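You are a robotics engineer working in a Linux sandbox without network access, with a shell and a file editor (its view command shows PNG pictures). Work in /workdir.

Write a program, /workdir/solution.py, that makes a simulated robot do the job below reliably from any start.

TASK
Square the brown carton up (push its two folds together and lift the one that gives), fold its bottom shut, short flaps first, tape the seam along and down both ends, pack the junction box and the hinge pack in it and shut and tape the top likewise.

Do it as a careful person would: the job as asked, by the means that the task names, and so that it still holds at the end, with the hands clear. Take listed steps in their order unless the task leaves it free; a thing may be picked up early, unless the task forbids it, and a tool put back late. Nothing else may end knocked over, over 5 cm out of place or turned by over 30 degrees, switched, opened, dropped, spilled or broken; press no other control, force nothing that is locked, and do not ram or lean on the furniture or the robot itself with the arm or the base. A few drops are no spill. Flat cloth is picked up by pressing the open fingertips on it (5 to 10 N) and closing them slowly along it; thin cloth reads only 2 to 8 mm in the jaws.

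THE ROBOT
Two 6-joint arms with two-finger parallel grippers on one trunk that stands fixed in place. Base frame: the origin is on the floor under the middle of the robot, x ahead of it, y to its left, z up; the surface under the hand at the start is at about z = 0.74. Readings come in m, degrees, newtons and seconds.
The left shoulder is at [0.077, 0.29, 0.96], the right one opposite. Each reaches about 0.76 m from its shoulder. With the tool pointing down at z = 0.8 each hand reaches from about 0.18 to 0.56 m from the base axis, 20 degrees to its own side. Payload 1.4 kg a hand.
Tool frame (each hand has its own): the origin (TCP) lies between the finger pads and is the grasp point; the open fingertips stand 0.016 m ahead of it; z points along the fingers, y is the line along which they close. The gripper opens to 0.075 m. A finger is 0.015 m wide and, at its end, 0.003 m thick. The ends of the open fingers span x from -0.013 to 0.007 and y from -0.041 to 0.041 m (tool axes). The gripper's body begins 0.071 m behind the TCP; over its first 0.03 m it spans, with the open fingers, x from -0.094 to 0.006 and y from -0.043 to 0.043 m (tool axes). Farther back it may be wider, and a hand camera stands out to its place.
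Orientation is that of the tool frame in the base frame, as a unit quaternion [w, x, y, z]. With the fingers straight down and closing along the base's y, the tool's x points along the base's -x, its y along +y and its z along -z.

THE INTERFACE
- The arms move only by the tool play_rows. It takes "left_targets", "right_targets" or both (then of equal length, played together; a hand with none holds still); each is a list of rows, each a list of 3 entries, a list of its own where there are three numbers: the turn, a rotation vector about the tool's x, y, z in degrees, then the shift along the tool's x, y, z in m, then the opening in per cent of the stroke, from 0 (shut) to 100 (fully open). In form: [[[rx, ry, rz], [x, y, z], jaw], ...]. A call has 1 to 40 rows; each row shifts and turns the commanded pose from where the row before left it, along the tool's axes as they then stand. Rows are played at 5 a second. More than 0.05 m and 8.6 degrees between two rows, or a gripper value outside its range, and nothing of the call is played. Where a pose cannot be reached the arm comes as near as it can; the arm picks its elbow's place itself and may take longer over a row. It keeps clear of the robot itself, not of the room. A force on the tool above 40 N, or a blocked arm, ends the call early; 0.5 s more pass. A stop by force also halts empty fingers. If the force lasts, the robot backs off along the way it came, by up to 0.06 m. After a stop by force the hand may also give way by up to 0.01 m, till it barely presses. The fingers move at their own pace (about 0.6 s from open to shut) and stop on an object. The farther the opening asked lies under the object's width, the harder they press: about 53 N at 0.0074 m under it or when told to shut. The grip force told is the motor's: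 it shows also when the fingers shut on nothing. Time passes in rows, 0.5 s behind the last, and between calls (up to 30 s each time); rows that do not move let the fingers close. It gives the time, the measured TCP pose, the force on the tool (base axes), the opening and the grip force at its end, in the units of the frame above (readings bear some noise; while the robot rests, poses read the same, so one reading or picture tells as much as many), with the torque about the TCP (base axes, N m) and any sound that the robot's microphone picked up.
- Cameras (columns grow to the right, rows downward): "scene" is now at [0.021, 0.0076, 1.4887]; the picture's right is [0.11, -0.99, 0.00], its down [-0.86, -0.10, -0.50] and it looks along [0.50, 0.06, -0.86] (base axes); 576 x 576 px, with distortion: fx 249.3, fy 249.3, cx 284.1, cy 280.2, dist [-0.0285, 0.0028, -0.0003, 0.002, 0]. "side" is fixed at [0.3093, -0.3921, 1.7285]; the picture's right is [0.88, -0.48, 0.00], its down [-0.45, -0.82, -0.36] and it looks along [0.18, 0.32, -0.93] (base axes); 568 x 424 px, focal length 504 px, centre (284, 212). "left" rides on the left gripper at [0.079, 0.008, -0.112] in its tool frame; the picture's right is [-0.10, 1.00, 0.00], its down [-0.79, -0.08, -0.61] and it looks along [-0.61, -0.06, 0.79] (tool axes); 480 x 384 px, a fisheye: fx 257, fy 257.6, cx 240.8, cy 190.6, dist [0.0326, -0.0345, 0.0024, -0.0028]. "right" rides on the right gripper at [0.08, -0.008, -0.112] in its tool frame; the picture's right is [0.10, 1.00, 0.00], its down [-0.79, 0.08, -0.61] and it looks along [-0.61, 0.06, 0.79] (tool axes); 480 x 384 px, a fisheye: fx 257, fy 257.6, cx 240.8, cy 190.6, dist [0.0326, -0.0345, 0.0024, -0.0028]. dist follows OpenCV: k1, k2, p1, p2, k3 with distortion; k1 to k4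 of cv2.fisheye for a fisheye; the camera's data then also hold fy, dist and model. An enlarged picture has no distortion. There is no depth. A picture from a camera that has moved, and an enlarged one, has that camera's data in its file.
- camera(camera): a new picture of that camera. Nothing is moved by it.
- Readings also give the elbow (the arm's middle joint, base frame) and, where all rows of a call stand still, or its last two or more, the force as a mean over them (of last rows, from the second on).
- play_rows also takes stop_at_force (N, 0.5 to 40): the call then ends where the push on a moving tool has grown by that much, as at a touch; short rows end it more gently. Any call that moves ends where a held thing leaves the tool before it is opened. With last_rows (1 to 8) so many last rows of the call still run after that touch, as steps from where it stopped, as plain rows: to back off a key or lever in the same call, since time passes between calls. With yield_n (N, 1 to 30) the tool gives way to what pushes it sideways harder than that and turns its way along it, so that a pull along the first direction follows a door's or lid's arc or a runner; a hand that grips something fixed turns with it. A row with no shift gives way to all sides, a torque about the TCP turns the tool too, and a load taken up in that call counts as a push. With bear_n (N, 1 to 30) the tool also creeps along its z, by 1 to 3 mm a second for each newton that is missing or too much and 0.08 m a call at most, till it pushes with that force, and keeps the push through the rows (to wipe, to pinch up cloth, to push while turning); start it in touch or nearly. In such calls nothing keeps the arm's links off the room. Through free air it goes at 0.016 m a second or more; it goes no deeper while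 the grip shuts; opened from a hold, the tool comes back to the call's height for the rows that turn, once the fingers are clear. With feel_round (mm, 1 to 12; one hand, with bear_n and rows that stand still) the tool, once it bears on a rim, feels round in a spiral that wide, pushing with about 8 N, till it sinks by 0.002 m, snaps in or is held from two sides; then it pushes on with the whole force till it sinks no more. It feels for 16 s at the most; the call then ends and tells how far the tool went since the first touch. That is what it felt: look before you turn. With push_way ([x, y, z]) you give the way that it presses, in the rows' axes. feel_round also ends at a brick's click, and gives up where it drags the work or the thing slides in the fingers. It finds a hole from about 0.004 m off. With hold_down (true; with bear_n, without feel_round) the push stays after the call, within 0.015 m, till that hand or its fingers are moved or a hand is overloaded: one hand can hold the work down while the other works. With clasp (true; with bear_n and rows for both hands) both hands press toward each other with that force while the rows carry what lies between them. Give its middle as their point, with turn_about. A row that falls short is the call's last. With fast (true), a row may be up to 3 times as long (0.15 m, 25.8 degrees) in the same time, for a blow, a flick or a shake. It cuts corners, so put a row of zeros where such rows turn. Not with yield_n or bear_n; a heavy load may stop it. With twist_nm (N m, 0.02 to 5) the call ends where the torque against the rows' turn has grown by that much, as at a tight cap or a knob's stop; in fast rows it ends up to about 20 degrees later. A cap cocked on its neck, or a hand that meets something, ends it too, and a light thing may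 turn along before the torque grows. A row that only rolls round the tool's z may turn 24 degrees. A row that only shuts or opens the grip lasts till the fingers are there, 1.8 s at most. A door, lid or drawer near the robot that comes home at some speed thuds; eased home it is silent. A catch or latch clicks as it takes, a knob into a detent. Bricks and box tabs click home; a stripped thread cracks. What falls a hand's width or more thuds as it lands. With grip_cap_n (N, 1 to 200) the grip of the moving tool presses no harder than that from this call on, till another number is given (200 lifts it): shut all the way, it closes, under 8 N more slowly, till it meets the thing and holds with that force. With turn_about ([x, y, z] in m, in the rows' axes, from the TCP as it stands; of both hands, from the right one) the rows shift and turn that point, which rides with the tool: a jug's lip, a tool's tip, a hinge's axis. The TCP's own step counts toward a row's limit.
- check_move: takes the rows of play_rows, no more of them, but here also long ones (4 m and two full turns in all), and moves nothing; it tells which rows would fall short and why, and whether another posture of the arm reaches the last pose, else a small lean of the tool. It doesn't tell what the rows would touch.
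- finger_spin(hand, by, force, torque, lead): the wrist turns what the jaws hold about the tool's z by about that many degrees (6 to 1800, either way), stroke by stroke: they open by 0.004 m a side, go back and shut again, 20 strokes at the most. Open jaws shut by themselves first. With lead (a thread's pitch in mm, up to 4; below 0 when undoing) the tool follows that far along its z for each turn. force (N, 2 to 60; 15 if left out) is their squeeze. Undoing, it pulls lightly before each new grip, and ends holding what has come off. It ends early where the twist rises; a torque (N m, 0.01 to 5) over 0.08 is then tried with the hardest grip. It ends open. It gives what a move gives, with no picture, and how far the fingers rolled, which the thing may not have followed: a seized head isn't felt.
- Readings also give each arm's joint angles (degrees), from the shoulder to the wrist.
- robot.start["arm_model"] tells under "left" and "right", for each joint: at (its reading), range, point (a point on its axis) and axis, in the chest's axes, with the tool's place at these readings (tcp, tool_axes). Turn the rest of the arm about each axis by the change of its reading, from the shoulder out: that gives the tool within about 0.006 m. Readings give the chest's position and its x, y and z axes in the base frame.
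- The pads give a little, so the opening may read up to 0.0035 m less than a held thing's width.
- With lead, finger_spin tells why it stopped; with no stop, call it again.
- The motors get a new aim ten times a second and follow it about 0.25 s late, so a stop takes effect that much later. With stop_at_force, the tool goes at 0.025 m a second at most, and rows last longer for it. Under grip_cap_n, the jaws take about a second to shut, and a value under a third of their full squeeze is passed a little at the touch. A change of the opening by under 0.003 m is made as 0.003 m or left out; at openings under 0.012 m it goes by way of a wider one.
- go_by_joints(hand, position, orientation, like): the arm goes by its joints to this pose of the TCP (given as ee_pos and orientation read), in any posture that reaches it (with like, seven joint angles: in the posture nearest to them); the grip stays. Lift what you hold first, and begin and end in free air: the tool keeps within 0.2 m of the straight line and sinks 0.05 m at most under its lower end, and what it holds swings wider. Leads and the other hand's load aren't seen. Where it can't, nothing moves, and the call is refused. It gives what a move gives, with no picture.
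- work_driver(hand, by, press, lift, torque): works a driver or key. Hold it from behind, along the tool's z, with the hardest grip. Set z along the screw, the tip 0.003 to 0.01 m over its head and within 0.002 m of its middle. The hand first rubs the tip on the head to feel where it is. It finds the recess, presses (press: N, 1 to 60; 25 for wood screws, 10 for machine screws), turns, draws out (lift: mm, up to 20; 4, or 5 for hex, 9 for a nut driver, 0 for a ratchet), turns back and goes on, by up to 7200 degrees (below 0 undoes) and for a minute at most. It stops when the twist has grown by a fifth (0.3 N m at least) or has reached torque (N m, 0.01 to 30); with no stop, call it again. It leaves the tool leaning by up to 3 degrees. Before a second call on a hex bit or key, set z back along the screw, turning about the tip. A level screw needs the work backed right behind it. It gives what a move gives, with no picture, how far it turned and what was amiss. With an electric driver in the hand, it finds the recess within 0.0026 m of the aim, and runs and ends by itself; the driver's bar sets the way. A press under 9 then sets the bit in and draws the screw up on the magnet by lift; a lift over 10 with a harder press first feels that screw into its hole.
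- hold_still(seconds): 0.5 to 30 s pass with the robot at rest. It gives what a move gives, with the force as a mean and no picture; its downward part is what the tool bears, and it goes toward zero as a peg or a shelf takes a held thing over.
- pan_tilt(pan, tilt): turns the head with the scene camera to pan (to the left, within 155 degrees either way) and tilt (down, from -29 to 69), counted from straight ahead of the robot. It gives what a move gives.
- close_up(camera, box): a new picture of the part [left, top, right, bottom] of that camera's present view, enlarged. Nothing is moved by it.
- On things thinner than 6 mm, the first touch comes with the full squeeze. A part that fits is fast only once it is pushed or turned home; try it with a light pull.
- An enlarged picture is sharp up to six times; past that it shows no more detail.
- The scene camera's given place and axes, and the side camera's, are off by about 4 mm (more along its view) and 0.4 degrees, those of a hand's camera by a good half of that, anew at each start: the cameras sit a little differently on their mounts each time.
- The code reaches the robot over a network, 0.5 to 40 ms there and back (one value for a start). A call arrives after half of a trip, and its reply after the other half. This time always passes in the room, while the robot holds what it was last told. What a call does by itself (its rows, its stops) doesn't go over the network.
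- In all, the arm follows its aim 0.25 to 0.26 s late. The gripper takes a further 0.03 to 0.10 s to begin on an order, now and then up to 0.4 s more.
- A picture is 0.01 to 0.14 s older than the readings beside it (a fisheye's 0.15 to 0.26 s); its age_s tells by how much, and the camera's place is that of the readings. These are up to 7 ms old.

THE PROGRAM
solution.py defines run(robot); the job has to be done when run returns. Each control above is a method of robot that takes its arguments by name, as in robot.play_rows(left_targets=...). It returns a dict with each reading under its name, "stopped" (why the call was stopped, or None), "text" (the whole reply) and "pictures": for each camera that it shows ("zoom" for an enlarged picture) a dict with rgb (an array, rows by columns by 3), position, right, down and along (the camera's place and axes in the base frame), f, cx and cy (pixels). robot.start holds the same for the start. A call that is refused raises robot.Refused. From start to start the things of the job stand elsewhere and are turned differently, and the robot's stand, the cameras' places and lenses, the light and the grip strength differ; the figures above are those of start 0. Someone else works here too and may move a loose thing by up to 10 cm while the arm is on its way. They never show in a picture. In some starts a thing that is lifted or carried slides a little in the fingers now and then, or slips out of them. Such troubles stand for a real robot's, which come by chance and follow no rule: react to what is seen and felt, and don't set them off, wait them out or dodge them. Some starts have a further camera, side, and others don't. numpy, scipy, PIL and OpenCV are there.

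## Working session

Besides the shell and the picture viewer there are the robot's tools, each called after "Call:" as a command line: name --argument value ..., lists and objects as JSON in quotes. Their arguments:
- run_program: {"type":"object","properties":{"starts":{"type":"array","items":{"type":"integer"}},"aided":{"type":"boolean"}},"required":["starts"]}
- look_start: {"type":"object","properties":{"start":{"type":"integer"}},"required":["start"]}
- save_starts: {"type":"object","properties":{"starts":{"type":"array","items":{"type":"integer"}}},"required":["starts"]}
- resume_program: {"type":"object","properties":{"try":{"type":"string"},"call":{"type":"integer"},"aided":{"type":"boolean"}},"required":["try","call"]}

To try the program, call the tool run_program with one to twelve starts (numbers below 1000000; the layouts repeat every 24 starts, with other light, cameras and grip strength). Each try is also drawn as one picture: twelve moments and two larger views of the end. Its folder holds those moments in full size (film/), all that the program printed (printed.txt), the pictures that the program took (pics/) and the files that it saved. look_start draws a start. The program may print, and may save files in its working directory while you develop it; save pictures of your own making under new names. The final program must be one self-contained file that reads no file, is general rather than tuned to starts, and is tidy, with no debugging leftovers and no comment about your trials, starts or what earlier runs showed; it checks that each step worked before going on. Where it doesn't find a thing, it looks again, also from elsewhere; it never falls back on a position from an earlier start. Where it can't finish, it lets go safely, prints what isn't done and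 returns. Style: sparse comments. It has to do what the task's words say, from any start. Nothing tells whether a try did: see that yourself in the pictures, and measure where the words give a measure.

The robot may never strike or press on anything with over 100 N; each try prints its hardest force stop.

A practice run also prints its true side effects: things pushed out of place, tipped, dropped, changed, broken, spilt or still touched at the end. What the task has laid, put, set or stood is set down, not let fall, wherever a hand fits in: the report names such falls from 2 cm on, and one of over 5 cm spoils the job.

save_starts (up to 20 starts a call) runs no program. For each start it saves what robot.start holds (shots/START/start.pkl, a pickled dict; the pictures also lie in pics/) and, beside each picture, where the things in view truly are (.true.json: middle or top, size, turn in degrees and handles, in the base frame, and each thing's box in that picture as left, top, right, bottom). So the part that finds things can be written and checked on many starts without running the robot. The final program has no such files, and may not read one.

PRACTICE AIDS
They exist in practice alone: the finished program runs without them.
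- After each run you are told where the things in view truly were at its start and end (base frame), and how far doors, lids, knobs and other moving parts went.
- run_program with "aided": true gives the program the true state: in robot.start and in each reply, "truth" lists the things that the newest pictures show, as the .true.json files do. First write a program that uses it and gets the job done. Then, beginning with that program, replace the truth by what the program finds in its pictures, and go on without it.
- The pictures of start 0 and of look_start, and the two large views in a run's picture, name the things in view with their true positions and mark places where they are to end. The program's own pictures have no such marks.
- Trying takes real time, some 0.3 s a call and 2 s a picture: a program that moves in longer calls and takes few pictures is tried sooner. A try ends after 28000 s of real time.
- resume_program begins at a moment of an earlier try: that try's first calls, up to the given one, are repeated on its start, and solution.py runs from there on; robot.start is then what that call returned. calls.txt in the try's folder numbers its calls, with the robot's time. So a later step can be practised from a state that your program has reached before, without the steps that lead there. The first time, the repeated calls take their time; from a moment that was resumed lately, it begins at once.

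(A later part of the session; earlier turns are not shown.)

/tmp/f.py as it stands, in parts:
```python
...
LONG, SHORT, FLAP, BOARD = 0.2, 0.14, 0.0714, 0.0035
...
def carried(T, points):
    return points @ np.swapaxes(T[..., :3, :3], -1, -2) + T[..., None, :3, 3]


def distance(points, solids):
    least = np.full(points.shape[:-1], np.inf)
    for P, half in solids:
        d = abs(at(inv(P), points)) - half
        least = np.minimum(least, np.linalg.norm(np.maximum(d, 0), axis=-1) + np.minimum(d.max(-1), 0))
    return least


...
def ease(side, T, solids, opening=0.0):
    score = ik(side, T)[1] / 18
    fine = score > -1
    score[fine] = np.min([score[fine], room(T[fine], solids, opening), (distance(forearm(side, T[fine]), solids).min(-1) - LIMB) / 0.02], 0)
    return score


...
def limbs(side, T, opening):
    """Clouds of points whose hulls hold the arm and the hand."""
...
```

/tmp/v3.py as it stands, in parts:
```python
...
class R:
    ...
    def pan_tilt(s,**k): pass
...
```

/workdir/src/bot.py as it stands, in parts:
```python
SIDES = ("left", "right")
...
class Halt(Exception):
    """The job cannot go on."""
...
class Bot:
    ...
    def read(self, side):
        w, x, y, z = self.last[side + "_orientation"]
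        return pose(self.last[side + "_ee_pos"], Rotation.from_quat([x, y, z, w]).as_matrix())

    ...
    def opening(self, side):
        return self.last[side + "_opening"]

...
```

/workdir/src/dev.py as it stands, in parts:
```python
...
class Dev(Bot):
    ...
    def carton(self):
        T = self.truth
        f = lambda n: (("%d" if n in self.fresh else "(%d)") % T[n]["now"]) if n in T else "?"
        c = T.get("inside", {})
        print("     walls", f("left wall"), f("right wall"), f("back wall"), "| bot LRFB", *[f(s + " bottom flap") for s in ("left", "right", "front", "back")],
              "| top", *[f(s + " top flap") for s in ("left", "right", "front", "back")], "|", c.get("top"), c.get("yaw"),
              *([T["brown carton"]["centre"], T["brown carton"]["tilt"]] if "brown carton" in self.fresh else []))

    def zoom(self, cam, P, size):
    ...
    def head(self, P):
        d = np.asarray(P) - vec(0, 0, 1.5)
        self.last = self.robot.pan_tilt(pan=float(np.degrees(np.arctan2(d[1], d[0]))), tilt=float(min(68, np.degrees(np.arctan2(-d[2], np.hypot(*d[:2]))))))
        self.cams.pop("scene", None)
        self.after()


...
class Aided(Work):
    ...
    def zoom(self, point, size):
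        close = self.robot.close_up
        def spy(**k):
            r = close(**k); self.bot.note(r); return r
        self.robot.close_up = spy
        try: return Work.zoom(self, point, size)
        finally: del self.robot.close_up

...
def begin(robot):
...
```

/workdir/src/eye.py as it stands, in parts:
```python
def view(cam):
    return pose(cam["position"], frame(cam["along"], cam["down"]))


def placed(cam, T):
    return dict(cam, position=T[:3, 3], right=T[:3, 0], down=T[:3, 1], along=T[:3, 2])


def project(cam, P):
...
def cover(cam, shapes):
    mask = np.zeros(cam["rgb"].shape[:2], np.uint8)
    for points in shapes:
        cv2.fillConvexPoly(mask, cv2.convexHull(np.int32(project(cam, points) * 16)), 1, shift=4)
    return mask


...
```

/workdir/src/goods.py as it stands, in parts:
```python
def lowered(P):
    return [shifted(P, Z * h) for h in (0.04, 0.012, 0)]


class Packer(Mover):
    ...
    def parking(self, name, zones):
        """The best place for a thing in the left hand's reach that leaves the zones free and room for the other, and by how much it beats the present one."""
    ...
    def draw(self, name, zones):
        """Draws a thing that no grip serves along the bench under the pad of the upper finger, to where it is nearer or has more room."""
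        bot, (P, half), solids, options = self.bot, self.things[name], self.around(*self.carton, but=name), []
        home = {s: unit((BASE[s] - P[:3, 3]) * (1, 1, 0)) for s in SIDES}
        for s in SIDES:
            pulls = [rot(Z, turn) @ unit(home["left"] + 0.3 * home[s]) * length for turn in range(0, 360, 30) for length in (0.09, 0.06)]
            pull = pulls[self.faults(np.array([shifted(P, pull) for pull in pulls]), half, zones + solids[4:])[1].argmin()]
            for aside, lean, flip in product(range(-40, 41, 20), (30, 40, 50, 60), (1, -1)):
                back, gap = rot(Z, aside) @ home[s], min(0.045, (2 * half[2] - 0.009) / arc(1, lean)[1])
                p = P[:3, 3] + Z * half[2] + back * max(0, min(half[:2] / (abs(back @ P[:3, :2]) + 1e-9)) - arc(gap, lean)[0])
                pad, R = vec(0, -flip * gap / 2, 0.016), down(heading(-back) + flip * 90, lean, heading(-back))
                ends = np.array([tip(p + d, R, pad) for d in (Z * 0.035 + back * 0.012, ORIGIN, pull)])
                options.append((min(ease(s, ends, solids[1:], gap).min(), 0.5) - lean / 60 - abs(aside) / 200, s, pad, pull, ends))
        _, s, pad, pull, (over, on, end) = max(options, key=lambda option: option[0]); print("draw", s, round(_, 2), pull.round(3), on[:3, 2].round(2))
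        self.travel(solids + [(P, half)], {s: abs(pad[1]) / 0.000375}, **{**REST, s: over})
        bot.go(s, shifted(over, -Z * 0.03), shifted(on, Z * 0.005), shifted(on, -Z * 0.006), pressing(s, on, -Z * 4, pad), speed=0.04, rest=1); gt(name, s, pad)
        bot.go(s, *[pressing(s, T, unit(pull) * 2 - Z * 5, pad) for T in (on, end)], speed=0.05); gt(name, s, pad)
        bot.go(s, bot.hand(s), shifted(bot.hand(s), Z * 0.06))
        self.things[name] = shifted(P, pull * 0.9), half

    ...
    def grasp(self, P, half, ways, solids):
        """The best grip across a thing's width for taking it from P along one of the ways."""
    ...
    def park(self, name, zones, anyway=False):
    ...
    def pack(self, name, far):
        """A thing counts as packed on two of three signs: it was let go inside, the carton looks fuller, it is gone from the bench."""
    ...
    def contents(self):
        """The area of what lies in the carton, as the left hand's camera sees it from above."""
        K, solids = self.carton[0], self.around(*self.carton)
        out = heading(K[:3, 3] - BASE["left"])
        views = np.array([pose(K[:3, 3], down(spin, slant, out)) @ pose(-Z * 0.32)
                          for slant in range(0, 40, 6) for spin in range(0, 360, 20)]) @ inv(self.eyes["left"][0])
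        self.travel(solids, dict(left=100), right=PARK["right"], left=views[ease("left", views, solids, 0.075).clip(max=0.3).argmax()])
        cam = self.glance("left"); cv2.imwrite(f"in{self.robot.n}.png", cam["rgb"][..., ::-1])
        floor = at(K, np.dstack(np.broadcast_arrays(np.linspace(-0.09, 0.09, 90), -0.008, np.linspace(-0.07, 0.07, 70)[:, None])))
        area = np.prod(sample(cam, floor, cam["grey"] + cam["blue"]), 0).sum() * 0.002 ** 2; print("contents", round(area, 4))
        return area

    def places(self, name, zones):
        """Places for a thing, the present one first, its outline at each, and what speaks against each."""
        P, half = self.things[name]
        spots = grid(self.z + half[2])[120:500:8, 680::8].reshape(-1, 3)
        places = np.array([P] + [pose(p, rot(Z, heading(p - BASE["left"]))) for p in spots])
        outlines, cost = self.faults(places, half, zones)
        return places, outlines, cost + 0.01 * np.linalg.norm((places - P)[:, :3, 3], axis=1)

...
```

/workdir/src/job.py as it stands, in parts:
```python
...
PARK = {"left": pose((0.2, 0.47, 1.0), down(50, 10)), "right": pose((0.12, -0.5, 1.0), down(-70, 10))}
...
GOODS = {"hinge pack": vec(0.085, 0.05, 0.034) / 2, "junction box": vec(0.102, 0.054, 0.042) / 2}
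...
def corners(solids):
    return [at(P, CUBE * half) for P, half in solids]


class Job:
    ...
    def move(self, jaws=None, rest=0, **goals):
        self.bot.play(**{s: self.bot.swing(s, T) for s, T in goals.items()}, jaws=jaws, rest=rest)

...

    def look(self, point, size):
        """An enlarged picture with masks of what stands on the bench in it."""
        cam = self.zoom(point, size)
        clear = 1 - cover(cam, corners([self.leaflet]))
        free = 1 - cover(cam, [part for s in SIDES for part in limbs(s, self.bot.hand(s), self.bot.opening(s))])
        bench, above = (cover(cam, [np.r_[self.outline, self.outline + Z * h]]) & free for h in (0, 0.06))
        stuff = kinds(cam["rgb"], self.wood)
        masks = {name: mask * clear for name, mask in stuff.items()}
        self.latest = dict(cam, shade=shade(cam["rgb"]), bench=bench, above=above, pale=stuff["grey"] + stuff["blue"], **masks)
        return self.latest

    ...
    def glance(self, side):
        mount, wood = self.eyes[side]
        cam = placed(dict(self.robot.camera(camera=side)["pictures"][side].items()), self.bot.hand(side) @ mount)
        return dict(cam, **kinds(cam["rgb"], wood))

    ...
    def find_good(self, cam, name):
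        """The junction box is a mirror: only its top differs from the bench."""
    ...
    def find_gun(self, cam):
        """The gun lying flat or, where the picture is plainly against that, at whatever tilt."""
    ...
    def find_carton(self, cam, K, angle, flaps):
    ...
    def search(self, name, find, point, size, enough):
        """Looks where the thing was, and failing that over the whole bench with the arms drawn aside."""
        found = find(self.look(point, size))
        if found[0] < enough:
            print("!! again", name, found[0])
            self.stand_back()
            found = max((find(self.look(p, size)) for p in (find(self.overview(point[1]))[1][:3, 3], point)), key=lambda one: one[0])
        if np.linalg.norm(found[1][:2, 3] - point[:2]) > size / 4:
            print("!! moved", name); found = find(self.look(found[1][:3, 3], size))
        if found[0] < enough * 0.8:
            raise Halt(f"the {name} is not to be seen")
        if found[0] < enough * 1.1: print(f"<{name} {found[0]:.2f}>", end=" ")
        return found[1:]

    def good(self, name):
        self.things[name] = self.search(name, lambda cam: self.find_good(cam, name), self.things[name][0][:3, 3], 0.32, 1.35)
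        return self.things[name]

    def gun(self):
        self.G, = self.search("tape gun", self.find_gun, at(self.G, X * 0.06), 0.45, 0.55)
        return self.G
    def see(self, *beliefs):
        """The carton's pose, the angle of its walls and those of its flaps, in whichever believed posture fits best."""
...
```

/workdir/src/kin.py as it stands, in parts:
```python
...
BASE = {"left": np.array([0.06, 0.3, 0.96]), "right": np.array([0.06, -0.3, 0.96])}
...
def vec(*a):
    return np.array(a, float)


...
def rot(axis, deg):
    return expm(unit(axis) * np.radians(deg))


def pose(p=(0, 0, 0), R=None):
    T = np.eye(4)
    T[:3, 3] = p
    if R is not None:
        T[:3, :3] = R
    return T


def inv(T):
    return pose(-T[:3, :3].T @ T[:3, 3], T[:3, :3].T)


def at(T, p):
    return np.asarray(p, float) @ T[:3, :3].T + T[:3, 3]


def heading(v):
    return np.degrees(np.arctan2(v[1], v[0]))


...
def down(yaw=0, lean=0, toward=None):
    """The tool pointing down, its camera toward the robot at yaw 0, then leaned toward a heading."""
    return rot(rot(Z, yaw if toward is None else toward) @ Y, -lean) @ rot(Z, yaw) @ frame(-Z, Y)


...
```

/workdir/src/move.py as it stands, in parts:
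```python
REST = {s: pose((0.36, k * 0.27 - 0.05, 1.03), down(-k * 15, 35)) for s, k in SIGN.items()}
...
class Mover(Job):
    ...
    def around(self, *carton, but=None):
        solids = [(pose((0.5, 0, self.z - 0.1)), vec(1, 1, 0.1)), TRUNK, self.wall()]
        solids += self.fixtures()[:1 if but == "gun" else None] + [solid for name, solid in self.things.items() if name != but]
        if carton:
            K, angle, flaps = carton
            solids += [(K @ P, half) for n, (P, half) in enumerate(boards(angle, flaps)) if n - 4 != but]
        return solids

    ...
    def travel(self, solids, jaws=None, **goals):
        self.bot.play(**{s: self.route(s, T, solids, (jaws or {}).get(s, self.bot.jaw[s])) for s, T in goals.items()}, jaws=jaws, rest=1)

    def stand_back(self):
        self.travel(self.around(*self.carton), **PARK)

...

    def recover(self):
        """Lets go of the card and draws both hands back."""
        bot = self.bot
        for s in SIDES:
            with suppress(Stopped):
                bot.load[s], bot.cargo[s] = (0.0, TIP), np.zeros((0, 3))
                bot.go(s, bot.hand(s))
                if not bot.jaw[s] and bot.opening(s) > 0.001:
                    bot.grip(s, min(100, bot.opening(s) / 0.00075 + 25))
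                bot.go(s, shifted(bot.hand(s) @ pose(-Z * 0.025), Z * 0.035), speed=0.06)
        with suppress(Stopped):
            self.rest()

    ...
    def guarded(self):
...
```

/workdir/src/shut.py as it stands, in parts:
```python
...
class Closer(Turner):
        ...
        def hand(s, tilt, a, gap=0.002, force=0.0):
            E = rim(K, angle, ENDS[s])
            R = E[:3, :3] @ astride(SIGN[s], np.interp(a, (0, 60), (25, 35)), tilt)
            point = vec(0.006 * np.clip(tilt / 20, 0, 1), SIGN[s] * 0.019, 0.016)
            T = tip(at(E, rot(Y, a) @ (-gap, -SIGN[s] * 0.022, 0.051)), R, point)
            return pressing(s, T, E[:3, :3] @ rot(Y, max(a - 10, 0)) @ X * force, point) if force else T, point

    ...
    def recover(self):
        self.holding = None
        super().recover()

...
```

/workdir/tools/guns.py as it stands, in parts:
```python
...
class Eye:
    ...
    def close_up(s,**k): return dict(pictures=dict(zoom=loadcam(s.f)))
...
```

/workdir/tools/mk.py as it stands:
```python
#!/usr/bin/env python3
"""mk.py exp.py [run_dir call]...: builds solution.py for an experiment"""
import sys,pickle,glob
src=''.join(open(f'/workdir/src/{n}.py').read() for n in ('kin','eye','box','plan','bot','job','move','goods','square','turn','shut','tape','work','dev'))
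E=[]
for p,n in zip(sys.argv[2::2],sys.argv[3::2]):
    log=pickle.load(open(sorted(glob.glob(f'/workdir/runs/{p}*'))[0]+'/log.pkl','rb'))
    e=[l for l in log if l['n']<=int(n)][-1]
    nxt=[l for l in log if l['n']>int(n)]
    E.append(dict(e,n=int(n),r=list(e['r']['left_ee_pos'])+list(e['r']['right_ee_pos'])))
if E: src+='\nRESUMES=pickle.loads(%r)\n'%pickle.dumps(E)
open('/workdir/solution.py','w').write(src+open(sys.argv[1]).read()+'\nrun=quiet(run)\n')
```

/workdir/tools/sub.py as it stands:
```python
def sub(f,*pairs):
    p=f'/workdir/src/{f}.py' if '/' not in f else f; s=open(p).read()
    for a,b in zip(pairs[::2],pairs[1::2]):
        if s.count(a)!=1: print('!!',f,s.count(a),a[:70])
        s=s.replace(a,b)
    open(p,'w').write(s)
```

View /workdir/v/b.png

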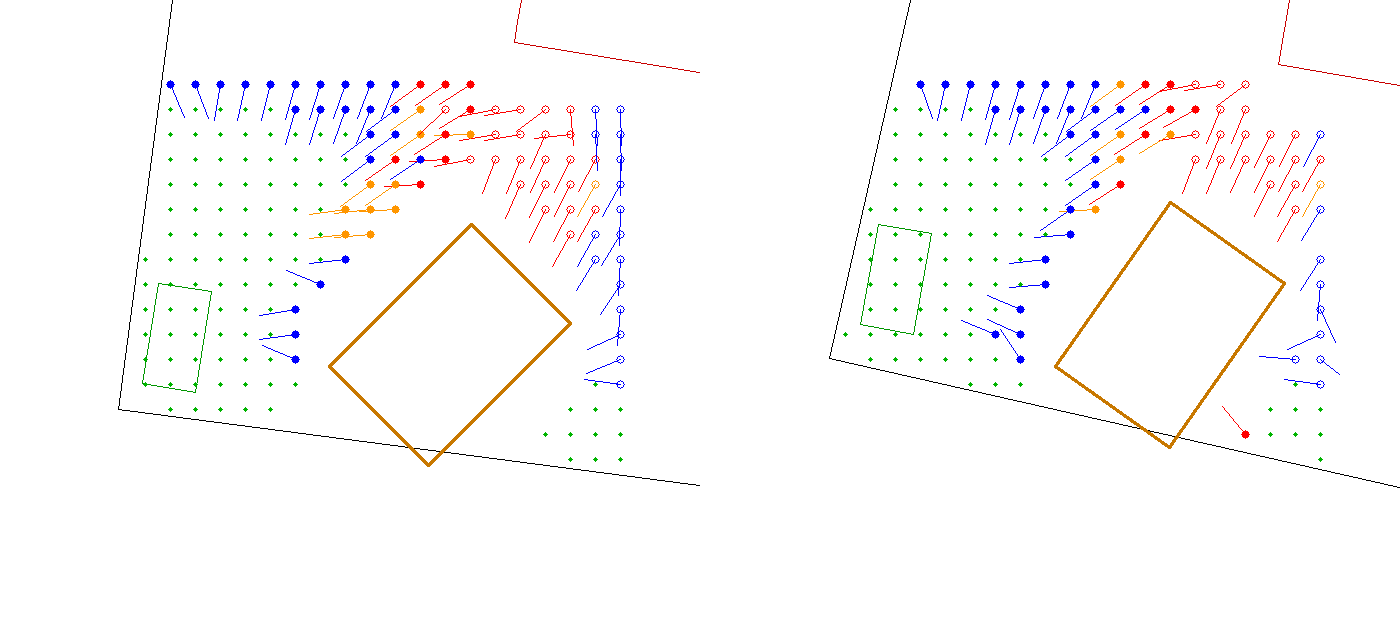

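```bash
cd /workdir && python3 - <<'E'
exec(open('tools/sub.py').read())
sub('/workdir/src/goods.py',
'''        _, s, pad, pull, (over, on, end) = max(options, key=lambda option: option[0]); print("draw", s, round(_, 2), pull.round(3), on[:3, 2].round(2))
''',
'''        score, s, pad, pull, (over, on, end) = max(options, key=lambda option: option[0]); print("draw", s, round(score, 2), pull.round(3), on[:3, 2].round(2))
        if score < -1.4:
            raise Halt(f"no hand gets at the {name}")
''')
E
cat > exp/e80.py <<'E'
CAP=1500
def run(robot):
    b,j=begin(robot)
    def spoil(name,u):
        for n in range(4):
            j.travel(j.around(*j.carton), left=PARK["left"], right=REST["right"]); K=j.see()[0]; P,half=j.good(name)
            zones=[(K,vec(0.15,0.1,0.12))]
            if j.grasp(P,half,[lowered(j.parking(name,zones)[0])],j.around(*j.carton,but=name))[0]<0.12: break
            F=pose(K[:3,3],rot(Z,heading(K[:3,0]))); goal=at(F,(u,SHORT/2+0.05,0))
            others=[(K,vec(LONG/2,1,SHORT/2))]+[t for k,t in j.things.items() if k!=name]
            def faults(places,half,zones):
                o=carried(places,np.array([(a,c,0) for a in np.linspace(-1,1,7) for c in (-1,1)])*half)
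                return None,np.linalg.norm((places[:,:3,3]-goal)[:,:2],axis=1)+3*np.maximum(-0.008-distance(o,others).min(1),0)+5*np.maximum(0.04-at(inv(j.bench),places[:,:3,3])[:,0],0)
            j.faults=faults
            try:
                with j.guarded(): j.draw(name,[])
            finally: del j.faults
        print("SPOILT",name,P[:2,3].round(3),round(heading(P[:3,0])))
        return zones
    try:
        for name,u in (("hinge pack",-0.02),):
            j.park(name,spoil(name,u),anyway=True); print("PARKED")
        spoil("hinge pack",-0.05); j.pack("hinge pack",-1); print("PACKED")
        for name,u in (("junction box",-0.12),("junction box",-0.04)):
            j.park(name,spoil(name,u),anyway=True); print("PARKED")
        spoil("junction box",-0.12); j.pack("junction box",1); print("PACKED")
        j.stand_back(); j.see()
    except Halt as e: print('HALT',e); j.recover(); j.see()
    finally:
        robot.pan_tilt(pan=120,tilt=0)
E
grep -h "DONE turn" runs/162_start112/out.txt runs/162_start55/out.txt runs/155_start2/out.txt runs/155_start30/out.txt; python3 tools/mk.py exp/e80.py 162_start112 379
```

```text
DONE turn the carton over 379 686
DONE turn the carton over 400 726
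```

Call:
resume_program --try "162_start112" --call 379 --aided true

```text
start 112: the program ran to its end; ended at 698 s after 5 calls; force stops 0; side effects: none; picture: runs/164_start112/film.png
truly, at the start (base frame, m): brown carton middle [0.519, -0.291, 0.738], turned -68.0 degrees; junction box middle [0.544, -0.055, 0.757], turned 119.0 degrees; brown carton inside top [0.482, -0.306, 0.81], turned -68.0 degrees; hinge pack middle [0.698, -0.039, 0.753], turned 114.0 degrees; brown carton left bottom flap middle [0.436, -0.292, 0.745], turned to 0.0 degrees (shut 90.0, open 0.0); brown carton front bottom flap middle [0.444, -0.322, 0.738], turned to 0.0 degrees (shut 90.0, open 0.0); brown carton left wall middle [0.508, -0.263, 0.745], turned to 2.0 degrees (shut 90.0, open 0.0); brown carton back bottom flap middle [0.496, -0.451, 0.747], turned to 0.0 degrees (shut 90.0, open 0.0); brown carton left top flap middle [0.58, -0.234, 0.745], turned to 0.0 degrees (shut 90.0, open 0.0); brown carton front top flap middle [0.595, -0.261, 0.738], turned to 0.0 degrees (shut 90.0, open 0.0); brown carton back wall middle [0.571, -0.421, 0.747], turned to 178.0 degrees (shut 90.0, open 0.0); brown carton back top flap middle [0.647, -0.391, 0.747], turned to 0.0 degrees (shut 90.0, open 0.0)
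truly, at the end (base frame, m): brown carton middle [0.569, 0.018, 0.784], turned -44.0 degrees; junction box middle [0.522, 0.22, 0.757], turned 171.0 degrees; brown carton inside top [0.519, -0.034, 0.744], turned -44.0 degrees; hinge pack middle [0.638, 0.202, 0.753], turned 171.0 degrees; brown carton front top flap middle [0.568, 0.017, 0.865], turned to 1.1 degrees (shut 90.0, open 0.0); brown carton left wall middle [0.448, 0.034, 0.784], turned to 87.2 degrees (shut 90.0, open 0.0); brown carton front bottom flap middle [0.544, -0.008, 0.738], turned to 90.2 degrees (shut 90.0, open 0.0); brown carton left top flap middle [0.447, 0.034, 0.861], turned to -0.9 degrees (shut 90.0, open 0.0); brown carton left bottom flap middle [0.475, 0.01, 0.742], turned to 89.9 degrees (shut 90.0, open 0.0); brown carton back top flap middle [0.475, -0.09, 0.865], turned to 0.9 degrees (shut 90.0, open 0.0); brown carton back bottom flap middle [0.499, -0.065, 0.738], turned to 90.2 degrees (shut 90.0, open 0.0); brown carton right top flap middle [0.595, -0.106, 0.861], turned to 1.0 degrees (shut 90.0, open 0.0); brown carton back wall middle [0.475, -0.091, 0.784], turned to 92.8 degrees (shut 90.0, open 0.0)
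truly, parts that move: brown carton left bottom flap turns from 90 (shut) to 0 (open) degrees: 0 at the start, 0 to 104.9 on the way, 89.9 at the end; brown carton front bottom flap turns from 90 (shut) to 0 (open) degrees: 0 at the start, -2.1 to 90.3 on the way, 90.2 at the end; brown carton left wall turns from 90 (shut) to 0 (open) degrees: 2 at the start, 2 to 135 on the way, 87.2 at the end; brown carton back bottom flap turns from 90 (shut) to 0 (open) degrees: 0 at the start, -39.6 to 90.4 on the way, 90.2 at the end; brown carton left top flap turns from 90 (shut) to 0 (open) degrees: 0 at the start, -2.3 to 0 on the way, -0.9 at the end; brown carton front top flap turns from 90 (shut) to 0 (open) degrees: 0 at the start, -0.1 to 5.2 on the way, 1.1 at the end; brown carton back wall turns from 90 (shut) to 0 (open) degrees: 178 at the start, 45 to 178 on the way, 92.8 at the end; brown carton back top flap turns from 90 (shut) to 0 (open) degrees: 0 at the start, -2.3 to 1.4 on the way, 0.9 at the end
```

```bash
cd /workdir; cat runs/164*/out.txt | cut -c1-130 | grep -v "^grasp"
```

```text
<carton 0.85> [381] see [ 0.518 -0.033] -43 err [-4 3 -1] [0 0 0] a 89/87 f [0 0 0 0]/[ 1 1 1 -1]
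draw left -0.27 [-0.015 -0.089  0.   ] [ 0.33 -0.38 -0.87]
Traceback (most recent call last):
  File "solution.py", line 2089, in run
    fn(robot)
    ~~^^^^^^^
  File "solution.py", line 2274, in run
    j.park(name,spoil(name,u),anyway=True); print("PARKED")
                ~~~~~^^^^^^^^
  File "solution.py", line 2268, in spoil
    with j.guarded(): j.draw(name,[])
                      ~~~~~~^^^^^^^^^
  File "solution.py", line 1068, in draw
    self.travel(solids + [(P, half)], {s: abs(pad[1]) / 0.000375}, **{**REST, s: over})
    ~~~~~~~~~~~^^^^^^^^^^^^^^^^^^^^^^^^^^^^^^^^^^^^^^^^^^^^^^^^^^^^^^^^^^^^^^^^^^^^^^^^
  File "solution.py", line 1000, in travel
    self.bot.play(**{s: self.route(s, T, solids, (jaws or {}).get(s, self.bot.jaw[s])) for s, T in goals.items()}, jaws=jaws, rest
    ~~~~~~~~~~~~~^^^^^^^^^^^^^^^^^^^^^^^^^^^^^^^^^^^^^^^^^^^^^^^^^^^^^^^^^^^^^^^^^^^^^^^^^^^^^^^^^^^^^^^^^^^^^^^^^^^^^^^^^^^^^^^^^
  File "solution.py", line 634, in play
    self.after()
    ~~~~~~~~~~^^
  File "solution.py", line 2039, in after
    pickle.dump(self.log, open("log.pkl", "wb"))
    ~~~~~~~~~~~^^^^^^^^^^^^^^^^^^^^^^^^^^^^^^^^^
AttributeError: Can't get local object 'run.<locals>.spoil.<locals>.faults'
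```

```bash
cd /workdir && sed -i 's/j.faults=faults/Aided.faults=staticmethod(faults)/; s/del j.faults/del Aided.faults/' exp/e80.py && python3 tools/mk.py exp/e80.py 162_start112 379
```

```text
(no output)
```

Call:
resume_program --try "162_start112" --call 379 --aided true

```text
start 112: the program ran to its end; ended at 744 s after 28 calls; force stops 0; side effects: none; picture: runs/165_start112/film.png
truly, at the start (base frame, m): brown carton middle [0.519, -0.291, 0.738], turned -68.0 degrees; junction box middle [0.544, -0.055, 0.757], turned 119.0 degrees; brown carton inside top [0.482, -0.306, 0.81], turned -68.0 degrees; hinge pack middle [0.698, -0.039, 0.753], turned 114.0 degrees; brown carton left bottom flap middle [0.436, -0.292, 0.745], turned to 0.0 degrees (shut 90.0, open 0.0); brown carton front bottom flap middle [0.444, -0.322, 0.738], turned to 0.0 degrees (shut 90.0, open 0.0); brown carton left wall middle [0.508, -0.263, 0.745], turned to 2.0 degrees (shut 90.0, open 0.0); brown carton back bottom flap middle [0.496, -0.451, 0.747], turned to 0.0 degrees (shut 90.0, open 0.0); brown carton left top flap middle [0.58, -0.234, 0.745], turned to 0.0 degrees (shut 90.0, open 0.0); brown carton front top flap middle [0.595, -0.261, 0.738], turned to 0.0 degrees (shut 90.0, open 0.0); brown carton back wall middle [0.571, -0.421, 0.747], turned to 178.0 degrees (shut 90.0, open 0.0); brown carton back top flap middle [0.647, -0.391, 0.747], turned to 0.0 degrees (shut 90.0, open 0.0)
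truly, at the end (base frame, m): brown carton middle [0.569, 0.018, 0.784], turned -44.0 degrees; junction box middle [0.515, 0.217, 0.757], turned 165.0 degrees; brown carton inside top [0.519, -0.034, 0.744], turned -44.0 degrees; hinge pack middle [0.586, 0.081, 0.753], turned -178.0 degrees; brown carton left top flap middle [0.447, 0.034, 0.861], turned to -0.9 degrees (shut 90.0, open 0.0); brown carton back top flap middle [0.475, -0.09, 0.865], turned to 0.9 degrees (shut 90.0, open 0.0); brown carton left wall middle [0.448, 0.034, 0.784], turned to 87.2 degrees (shut 90.0, open 0.0); brown carton front top flap middle [0.568, 0.017, 0.865], turned to 1.1 degrees (shut 90.0, open 0.0); brown carton back wall middle [0.475, -0.091, 0.784], turned to 92.8 degrees (shut 90.0, open 0.0); brown carton right top flap middle [0.595, -0.106, 0.861], turned to 1.0 degrees (shut 90.0, open 0.0); brown carton left bottom flap middle [0.475, 0.01, 0.742], turned to 89.9 degrees (shut 90.0, open 0.0); brown carton right wall middle [0.595, -0.107, 0.784], turned to 87.2 degrees (shut 90.0, open 0.0); brown carton front bottom flap middle [0.544, -0.008, 0.738], turned to 90.2 degrees (shut 90.0, open 0.0); brown carton back bottom flap middle [0.499, -0.065, 0.738], turned to 90.2 degrees (shut 90.0, open 0.0); brown carton right bottom flap middle [0.569, -0.083, 0.742], turned to 89.9 degrees (shut 90.0, open 0.0)
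truly, parts that move: brown carton left bottom flap turns from 90 (shut) to 0 (open) degrees: 0 at the start, 0 to 89.9 on the way, 89.9 at the end; brown carton front bottom flap turns from 90 (shut) to 0 (open) degrees: 0 at the start, 0 to 90.2 on the way, 90.2 at the end; brown carton left wall turns from 90 (shut) to 0 (open) degrees: 2 at the start, 2 to 87.2 on the way, 87.2 at the end; brown carton back bottom flap turns from 90 (shut) to 0 (open) degrees: 0 at the start, 0 to 90.2 on the way, 90.2 at the end; brown carton left top flap turns from 90 (shut) to 0 (open) degrees: 0 at the start, -0.9 to 0 on the way, -0.9 at the end; brown carton front top flap turns from 90 (shut) to 0 (open) degrees: 0 at the start, 0 to 1.1 on the way, 1.1 at the end; brown carton back wall turns from 90 (shut) to 0 (open) degrees: 178 at the start, 92.8 to 178 on the way, 92.8 at the end; brown carton back top flap turns from 90 (shut) to 0 (open) degrees: 0 at the start, 0 to 0.9 on the way, 0.9 at the end
```

```bash
cd /workdir; cat runs/165*/out.txt | cut -c1-110 | grep -v "taken\| down "
```

```text
<carton 0.92> [381] see [ 0.517 -0.033] -43 err [-4 3 -1] [0 0 0] a 88/87 f [0 0 0 0]/[ 1 1 1 -1]
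grasp 0.9 0 (-0.012, 30, 0)
draw left -0.27 [-0.015 -0.089  0.   ] [ 0.33 -0.38 -0.87]
384 hinge pack 639,202,753 171.0 0 pad -4,8,12 F -4,0,7 
385 hinge pack 628,115,753 174.0 0 pad -5,5,14 F 6,2,4 
<carton 0.92> [388] see [ 0.518 -0.033] -43 err [-4 3 -1] [0 0 0] a 89/87 f [0 0 0 0]/[ 1 1 1 -1]
grasp 0.73 0 (0, 36, 0)
draw left -0.34 [-0.044 -0.04   0.   ] [ 0.4  -0.31 -0.87]
391 hinge pack 628,115,753 174.0 0 pad -7,12,12 F 3,1,6 
392 hinge pack 586,81,753 -178.0 0 pad -12,7,13 F 5,2,4 
<carton 0.92> [395] see [ 0.518 -0.033] -43 err [-4 3 -1] [0 0 1] a 89/87 f [0 0 0 0]/[ 1 1 1 -1]
!! again hinge pack 0.9111604118347167
HALT the hinge pack is not to be seen
<carton 0.92> [406] see [ 0.517 -0.034] -43 err [-5 3 -1] [0 0 0] a 89/87 f [0 0 0 0]/[ 1 1 1 -1]
```

```bash
cd /workdir && ls runs/165_start112/pics | grep png | tail -12; python3 - <<'E'
from PIL import Image
import glob
f=sorted(glob.glob('/workdir/runs/165_start112/pics/*zoom.png'))
W=Image.new('RGB',(400*3,400))
for i,k in enumerate([f[3],f[5],f[-2]]):
    im=Image.open(k); im.thumbnail((400,400)); W.paste(im,(i*400,0))
W.save('/workdir/v/b.png')
E
cat src/eye.py
```

```text
428_zoom.png
430_zoom.png
431_zoom.png
437_zoom.png
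438_zoom.png
445_zoom.png
446_zoom.png
448_zoom.png
449_zoom.png
450_zoom.png
456_zoom.png


def view(cam):
    return pose(cam["position"], frame(cam["along"], cam["down"]))


def placed(cam, T):
    return dict(cam, position=T[:3, 3], right=T[:3, 0], down=T[:3, 1], along=T[:3, 2])


def project(cam, P):
    x, y, z = np.moveaxis(at(inv(view(cam)), P), -1, 0)
    if cam.get("model") == "fisheye":
        r = np.hypot(x, y) + 1e-12
        t = np.minimum(np.arctan2(r, z), 1.3)
        s = t * np.polyval([*cam["dist"][::-1], 1], t * t) / r
        x, y = x * s, y * s
    else:
        x, y = x / z, y / z
        if "dist" in cam:
            k1, k2, p1, p2, k3 = cam["dist"]
            r = x * x + y * y
            s = np.polyval([k3, k2, k1, 1], r)
            x, y = x * s + 2 * p1 * x * y + p2 * (r + 2 * x * x), y * s + p1 * (r + 2 * y * y) + 2 * p2 * x * y
    return np.stack([cam["cx"] + cam["f"] * x, cam["cy"] + cam.get("fy", cam["f"]) * y], -1) - 0.5


def sample(cam, P, image=None):
    """The picture's colours at a grid of points, and where it shows them."""
    uv = project(cam, P).astype(np.float32)
    image = cam["rgb"] if image is None else image
    h, w = image.shape[:2]
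    seen = (uv[..., 0] > 1) & (uv[..., 0] < w - 2) & (uv[..., 1] > 1) & (uv[..., 1] < h - 2)
    if cam.get("model") == "fisheye":
        seen &= np.hypot(uv[..., 0] - cam["cx"], uv[..., 1] - cam["cy"]) < cam["f"]
    return cv2.remap(image, uv[..., 0], uv[..., 1], cv2.INTER_LINEAR, borderMode=cv2.BORDER_REPLICATE), seen


CELL = 0.00125
CORNER = vec(0.1, -0.85)


def grid(z):
    x, y = np.meshgrid(CORNER[0] + CELL * np.arange(680), CORNER[1] + CELL * np.arange(1120), indexing="ij")
    return np.stack([x, y, np.full_like(x, z)], -1)


def mosaic(cams, z):
    G = grid(z)
    top = np.zeros(G.shape, np.uint8)
    for cam in cams:
        image, seen = sample(cam, G)
        top[seen] = image[seen]
    return top


def grain(rgb):
    g = np.log(rgb.astype(np.float32).sum(-1) + 20)
    return np.clip(cv2.GaussianBlur(g, (0, 0), 1.2) - cv2.GaussianBlur(g, (0, 0), 5), -0.08, 0.08)


def nudged(T, d):
    return pose(T[:3, 3] + d[:3], expm(d[3:6]) @ T[:3, :3])


def locate(cam, top, z, usable, reaches=(44, 8, 3)):
    """Matches a hand picture to the table's grain: the camera as it truly stands, table points and their pixels."""
    G, ref, half = grid(z), grain(top), 16
    for reach in reaches:
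        image, seen = sample(cam, G)
        ray = G - cam["position"]
        seen &= np.linalg.norm(ray, axis=-1) < 2.2 * abs(ray[0, 0, 2])
        good = cv2.erode((seen & usable).astype(np.uint8), np.ones((2 * half, 2 * half), np.uint8))
        mine, m = grain(image), half + reach
        a, b = [], []
        for i in range(m, G.shape[0] - m, 14):
            for j in range(m, G.shape[1] - m, 14):
                if not good[i, j]:
                    continue
                score = cv2.matchTemplate(ref[i - m:i + m + 1, j - m:j + m + 1], mine[i - half:i + half + 1, j - half:j + half + 1], cv2.TM_CCOEFF_NORMED)
                p, q = np.unravel_index(score.argmax(), score.shape)
                if score[p, q] > (0.55 if reach > 10 else 0.75) and 0 < p < 2 * reach and 0 < q < 2 * reach:
                    peak = [(s[2] - s[0]) / (4 * s[1] - 2 * s[0] - 2 * s[2] + 1e-9) for s in (score[p - 1:p + 2, q], score[p, q - 1:q + 2])]
                    a.append(G[i, j])
                    b.append(G[i, j] + CELL * vec(p - reach + peak[0], q - reach + peak[1], 0))
        if len(a) < 15:
            return None
        a, b = np.array(a), np.array(b)
        keep = cv2.findHomography(a[:, :2] * 1000, b[:, :2] * 1000, cv2.RANSAC, 3 if reach > 10 else 1.2)[1].ravel() > 0
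        if keep.sum() < 15:
            return None
        points, pixels, V = b[keep], project(cam, a[keep]), view(cam)
        fit = least_squares(lambda d: np.r_[(project(placed(cam, nudged(V, d)), points) - pixels).ravel(), d[:3] * 50, d[3:] * 10], np.zeros(6), loss="soft_l1")
        cam = placed(cam, nudged(V, fit.x))
    return cam, points, pixels


def truer(side, q, arm):
    """The tool's true pose at read joint angles."""
    T = fk(side, q + slip(side, q, arm))
    return shifted(T, arm[9:18].reshape(3, 3) @ (at(T, -TCP) - BASE[side] - AMID))


def joints(side, T, arm):
    q = ik(side, shifted(T, -arm[9:18].reshape(3, 3) @ (at(T, -TCP) - BASE[side] - AMID)))[0]
    return q - slip(side, q - slip(side, q - arm[:6], arm), arm)


def calibrate(scene, z, shots, doubt):
    """Fits the scene camera's place, the table's height, each arm's errors and its camera's mount to matched pictures."""
    arms = [np.r_[vec(0.01, 0.01, 0.015), k * vec(0.05, 0.04, 0.05), [0.009 * k] * 3, [0.005 * k] * 9, [0.002] * 3, [0.004] * 3] for k in doubt]
    spread = np.r_[[0.004] * 3, [0.007] * 3, 0.01, *arms, ([0.0008] * 3 + [0.003] * 3) * len(shots)]

    def errors(x, side, q, mount, cam, points, pixels):
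        eye, some = scene["position"] + x[:3], slice(None, None, len(points) // 30 + 1)
        ray = (points[some] - scene["position"]) @ expm(x[3:6]).T
        T = nudged(truer(side, q, x[7:]), x[31:]) @ nudged(mount, x[25:])
        return (project(placed(cam, T), eye + ray * (z + x[6] - eye[2]) / ray[:, 2:]) - pixels[some]).ravel() / 0.35

    x = np.zeros(len(spread))
    for n in range(5):
        H, g = np.diag(spread ** -2), x / spread ** 2
        for i, shot in enumerate(shots):
            mine = np.r_[:7, 7 + 24 * SIDES.index(shot[0]) + np.arange(24), 55 + 6 * i + np.arange(6)]
            r = errors(x[mine], *shot)
            J = np.array([errors(x[mine] + d, *shot) - r for d in np.eye(len(mine)) * 1e-6]) / 1e-6
            weighed = J / np.hypot(1, r / 3 * (n > 1))
            H[np.ix_(mine, mine)] += weighed @ J.T
            g[mine] += weighed @ r
        x -= np.linalg.solve(H, g)
    return placed(scene, nudged(view(scene), x)), z + x[6], dict(left=x[7:31], right=x[31:55])


TINTS = dict(wood=(0, 0), card=(0.045, 0.14), tape=(0.29, 0.62), red=(0.62, -0.14), grey=(-0.11, -0.125), blue=(-0.3, -0.38))


def tint(rgb):
    return -np.diff(np.log(cv2.GaussianBlur(rgb.astype(np.float32), (0, 0), 1.3) + 3))


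def shade(rgb):
    return np.dstack([tint(rgb), np.log(cv2.GaussianBlur(rgb.sum(-1, dtype=np.float32), (0, 0), 0.8) + 20) / 5])


def commonest(tints):
    tints = tints.reshape(-1, 2)
    mode = np.median(tints, 0)
    for _ in range(6):
        mode = np.median(tints[np.linalg.norm(tints - mode, axis=1) < 0.06], 0)
    return mode


def kinds(rgb, wood):
    """Masks of the stuffs in a picture, told by their tint against the bench's, with an allowance for clipped red."""
    tints = tint(rgb) - wood
    tints = np.where(cv2.blur(rgb, (3, 3))[..., :1] > 248, np.maximum(tints, tints[..., 1:]), tints)
    nearest = np.linalg.norm(tints[..., None, :] - np.float32(list(TINTS.values())), axis=-1).argmin(-1)
    return {name: np.float32(nearest == i) for i, name in enumerate(TINTS)}


def front_edge(top, stuff, start):
    """The first long step along the bench's grain on the way from start to the robot; its x points into the bench."""
    bare = (cv2.erode(stuff["wood"], np.ones((25, 25))) > 0) & (grid(0)[..., 0] > start[0] - 0.1)
    dx, dy = np.gradient(grain(top))
    yaws = np.degrees(np.angle(((dx + 1j * dy)[bare] ** 2).sum())) / 2 + np.arange(-3, 3.1, 0.5)
    back, shades, steps = np.arange(0, 0.45, 0.002), np.dstack([shade(cv2.medianBlur(top, 9)), stuff["grey"]]), []
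    lattice = np.stack(np.broadcast_arrays(-back[:, None], np.linspace(-0.4, 0.45, 120), 0), -1)
    for yaw in yaws:
        i, j = np.moveaxis(np.float32((at(pose(start, rot(Z, yaw)), lattice)[..., :2] - CORNER) / CELL), -1, 0)
        strip = cv2.remap(shades, j, i, cv2.INTER_NEAREST)
        steps.append(np.percentile(np.linalg.norm((strip[6:] - strip[:-6])[..., :3], axis=-1) + 0.04 * strip[6:, :, 3], 30, axis=1))
    first = np.argmax(np.max(steps, 0) > 0.035)
    return pose(start, rot(Z, yaws[np.array(steps)[:, first:first + 3].sum(1).argmax()])) @ pose(-X * back[first + 6])


def cover(cam, shapes):
    mask = np.zeros(cam["rgb"].shape[:2], np.uint8)
    for points in shapes:
        cv2.fillConvexPoly(mask, cv2.convexHull(np.int32(project(cam, points) * 16)), 1, shift=4)
    return mask


def covered(cam, shapes, weight):
    mask = cover(cam, shapes)
    return cv2.mean(weight, mask)[0] * cv2.countNonZero(mask)


def contrast(cam, ring):
    """How plainly the picture changes across a chain of edges, from 0 to 1."""
    ends = project(cam, ring)
    along = np.diff(ends, axis=0)[:, None]
    across = along[..., ::-1] * (2, -2) / np.linalg.norm(along, axis=-1, keepdims=True)
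    spots = ends[:-1, None] + along * np.linspace(0.05, 0.95, 20)[:, None]
    a, b = (cv2.remap(cam["shade"], np.float32(spots + k * across), None, cv2.INTER_LINEAR, borderMode=cv2.BORDER_REPLICATE) for k in (1, -1))
    return np.tanh(np.linalg.norm(a - b, axis=-1) / 0.15).mean()


def lifted(cam, pixel, z):
    ray = view(cam)[:3, :3] @ ((pixel[0] + 0.5 - cam["cx"]) / cam["f"], (pixel[1] + 0.5 - cam["cy"]) / cam["f"], 1)
    return cam["position"] + ray * (z - cam["position"][2]) / ray[2]


def climb(score, x, steps):
    simplex = np.r_[np.zeros((1, len(x))), np.eye(len(x))]
    fit = minimize(lambda d: -score(x + d * steps), simplex[0], method="Nelder-Mead", options=dict(initial_simplex=simplex, xatol=0.03, fatol=np.inf))
    return -fit.fun, x + fit.x * steps


def seek(cam, score, clue, middle, size, yaws, tries=1):
    """The x, y and yaw with the best score, for a thing whose middle lies near one of the plainest blobs of the clue."""
    wide, steps, found = int(size * cam["f"] / 0.8), vec(0.012, 0.012, 8), []
    near, far = (cv2.blur(clue, (k * wide,) * 2, borderType=cv2.BORDER_CONSTANT) for k in (1, 3))
    blobs = cv2.blur(near - far, (wide // 2,) * 2)
    for n in range(tries):
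        pixel = cv2.minMaxLoc(blobs)[3]
        cv2.circle(blobs, pixel, wide * 2 // 3, 0, -1)
        starts = [vec(*(lifted(cam, pixel, middle[2]) - rot(Z, yaw) @ middle)[:2], yaw) for yaw in yaws]
        found += [climb(score, x, steps) for x in sorted(starts, key=score)[-2 if n else -3:]]
    return climb(score, max(found, key=lambda one: one[0])[1], -steps / 3)


def slip(side, q, arm):
    """How far the joints truly stand from their readings: offsets, droop, and a shift of the tool as far as the posture allows."""
    points, axes, T = chain(side, q)
    J = np.c_[np.cross(axes, T[:3, 3] - points), axes]
    return arm[:6] + droop(q) + J @ np.linalg.solve(J.T @ J + 0.007 * np.eye(6), np.r_[arm[6:9], 0, 0, 0])


def nearness(cam, P, half):
    """A picture of a sheet's inverse depth."""
    V = inv(view(cam)) @ P
    a, b, c = np.float32(V[:3, 2] / (V[:3, 2] @ V[:3, 3]))
    v, u = (np.float32(np.arange(n) + 0.5 - middle) / np.float32(cam["f"]) for n, middle in zip(cam["rgb"].shape, (cam["cy"], cam["cx"])))
    return (a * u + (b * v + c)[:, None]) * cover(cam, [at(P, CUBE * half * (1, 1, 0))])


def edges(cam):
    """How much each pixel speaks for or against an edge between it and the next one down, and the next one to the right."""
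    slopes = [np.linalg.norm(np.gradient(cam["shade"], axis=k) * np.float32([1, 1, 5]), axis=-1) for k in (0, 1)]
    steep = np.hypot(*slopes)
    plain = [cv2.dilate(np.tanh(np.minimum(steep, 2 * s) / 0.06), np.ones(shape)) + 0.3 * np.tanh(s / 0.1) - 0.8 for s, shape in zip(slopes, ((3, 1), (1, 3)))]
    return np.array(plain) * (1 - cv2.erode(cam["pale"], None)) * (1 - cv2.dilate(cam["tape"], np.ones((9, 9))))
```

View /workdir/v/b.png

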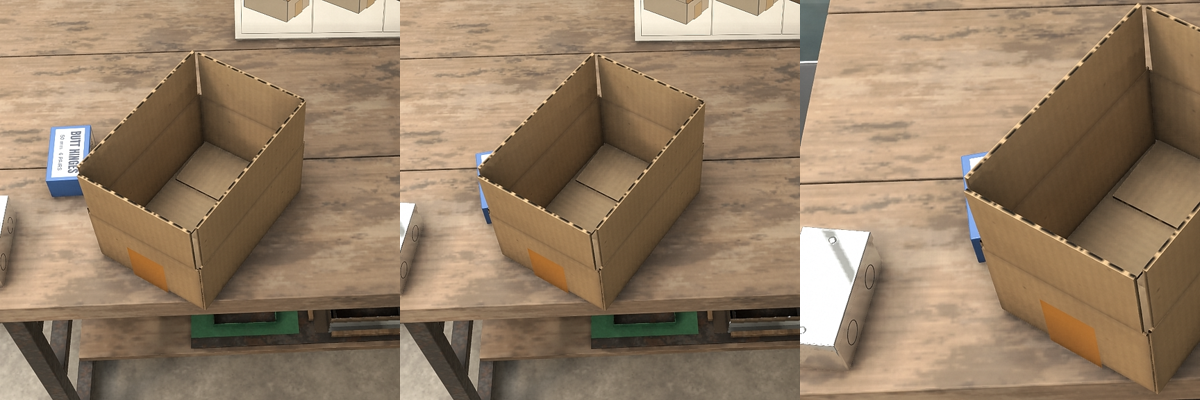

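```bash
cd /workdir && python3 - <<'E'
exec(open('tools/sub.py').read())
sub('/workdir/src/job.py',
'''    def look(self, point, size):
        """An enlarged picture with masks of what stands on the bench in it."""
        cam = self.zoom(point, size)
        clear = 1 - cover(cam, corners([self.leaflet]))
        free = 1 - cover(cam, [part for s in SIDES for part in limbs(s, self.bot.hand(s), self.bot.opening(s))])
''',
'''    def look(self, point, size):
        return self.masked(self.zoom(point, size), [part for s in SIDES for part in limbs(s, self.bot.hand(s), self.bot.opening(s))])

    def masked(self, cam, arms):
        """An enlarged picture with masks of what stands on the bench in it."""
        clear, free = 1 - cover(cam, corners([self.leaflet])), 1 - cover(cam, arms)
''',
'''        """Looks where the thing was, and failing that over the whole bench with the arms drawn aside."""''',
'''        """Looks where the thing was; failing that, over the whole bench with the arms drawn aside, and then from a hand, behind the carton too."""''',
'''        if found[0] < enough * 0.8:
            raise Halt(f"the {name} is not to be seen")
        if found[0] < enough * 1.1: print(f"<{name} {found[0]:.2f}>", end=" ")
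        return found[1:]
''',
'''        if found[0] < enough * 1.1: print(f"<{name} {found[0]:.2f}>", end=" ")
        if found[0] > enough * 0.8:
            return found[1:]
        for p in (point, self.carton[0][:3, 3] + (0.12, 0.06, 0)):
            found = find(self.peer(p)); print("!! peer", round(found[0], 2), found[1][:3, 3].round(3), round(heading(found[1][:3, 0])))
            if found[0] > enough:
                return found[1:]
        raise Halt(f"the {name} is not to be seen")
''')
sub('/workdir/src/move.py',
'''    def recover(self):''',
'''    def aim(self, side, point, away, tilt=0):
        """Brings a hand's camera as nearly over a point as is easy, to see it so many degrees above the picture's middle."""
        solids, out = self.around(*self.carton), heading(point - BASE[side])
        views = np.array([pose(point, down(spin, slant, out)) @ pose(-Z * away, rot(X, -tilt))
                          for slant in range(0, 40, 6) for spin in range(0, 360, 20)]) @ inv(self.eyes[side][0])
        self.travel(solids, {side: 100}, **{**PARK, side: views[ease(side, views, solids, 0.075).clip(max=0.3).argmax()]})

    def peer(self, point):
        """An enlarged picture past the fingers of the nearer hand, tinted like those of the head."""
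        side = "left" if point[1] > -0.1 else "right"
        self.aim(side, point, 0.48, 25)
        cam = self.robot.close_up(camera=side, box=[110, 0, 370, 150])["pictures"]["zoom"]
        red, green = self.wood - self.eyes[side][1]
        picture = dict({k: cam[k] for k in ("f", "cx", "cy")}, rgb=np.uint8(np.minimum(cam["rgb"] * np.exp([red, 0, -green]), 255)))
        cam = placed(picture, self.bot.hand(side) @ inv(self.bot.read(side)) @ view(cam))
        self.stand_back()
        return self.masked(cam, [])

    def recover(self):''')
s=open('/workdir/src/goods.py').read()
a=s.index('        K, solids = self.carton[0], self.around(*self.carton)\n        out = heading'); b=s.index('        cam = self.glance("left"); cv2.imwrite')
s=s[:a]+'''        K = self.carton[0]
        self.aim("left", K[:3, 3], 0.32)
'''+s[b:]
open('/workdir/src/goods.py','w').write(s)
sub('/workdir/src/eye.py','int(size * cam["f"] / 0.8)','int(size * cam["f"] / (cam["position"][2] - middle[2] + 0.08))',
'        x, y = x / z, y / z\n','        x, y = np.array([x, y]) / np.maximum(z, 0.01)\n')
E
cat > exp/e81.py <<'E'
CAP=1500
def run(robot):
    b,j=begin(robot)
    try:
        for name,find,p in (("hinge pack",lambda c:j.find_good(c,"hinge pack"),j.things["hinge pack"][0][:3,3]),("hinge pack",lambda c:j.find_good(c,"hinge pack"),j.carton[0][:3,3]+(0.12,0.06,0)),("junction box",lambda c:j.find_good(c,"junction box"),j.things["junction box"][0][:3,3]),
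                            ("red tape gun",j.find_gun,at(j.G,X*0.06)),("inside",lambda c:j.find_carton(c,*j.carton),j.carton[0][:3,3])):
            cam=j.peer(p); f=find(cam); t=b.truth.get(name,{})
            print(name,cam["rgb"].shape,round(cam["f"]),project(cam,p).round(),cam["along"].round(2),round(f[0],2),f[1][:3,3].round(3),round(heading(f[1][:3,0])),t.get("handles") or t.get("centre") or t.get("top"),t.get("yaw"))
            print("   others",[round(j.find_good(cam,n)[0],2) for n in GOODS],round(j.find_gun(cam)[0],2))
        j.pack("hinge pack",-1); print("PACKED")
    except Halt as e: print('HALT',e); j.recover(); j.see()
    finally:
        robot.pan_tilt(pan=120,tilt=0)
E
python3 tools/mk.py exp/e81.py 165_start112 395; grep -n "^39[3-7]" runs/165_start112/calls.txt
```

```text
393:393 721.1 s play_rows
394:394 725.7 s play_rows
395:395 725.7 s close_up
396:396 726.1 s close_up
397:397 730.5 s play_rows
```

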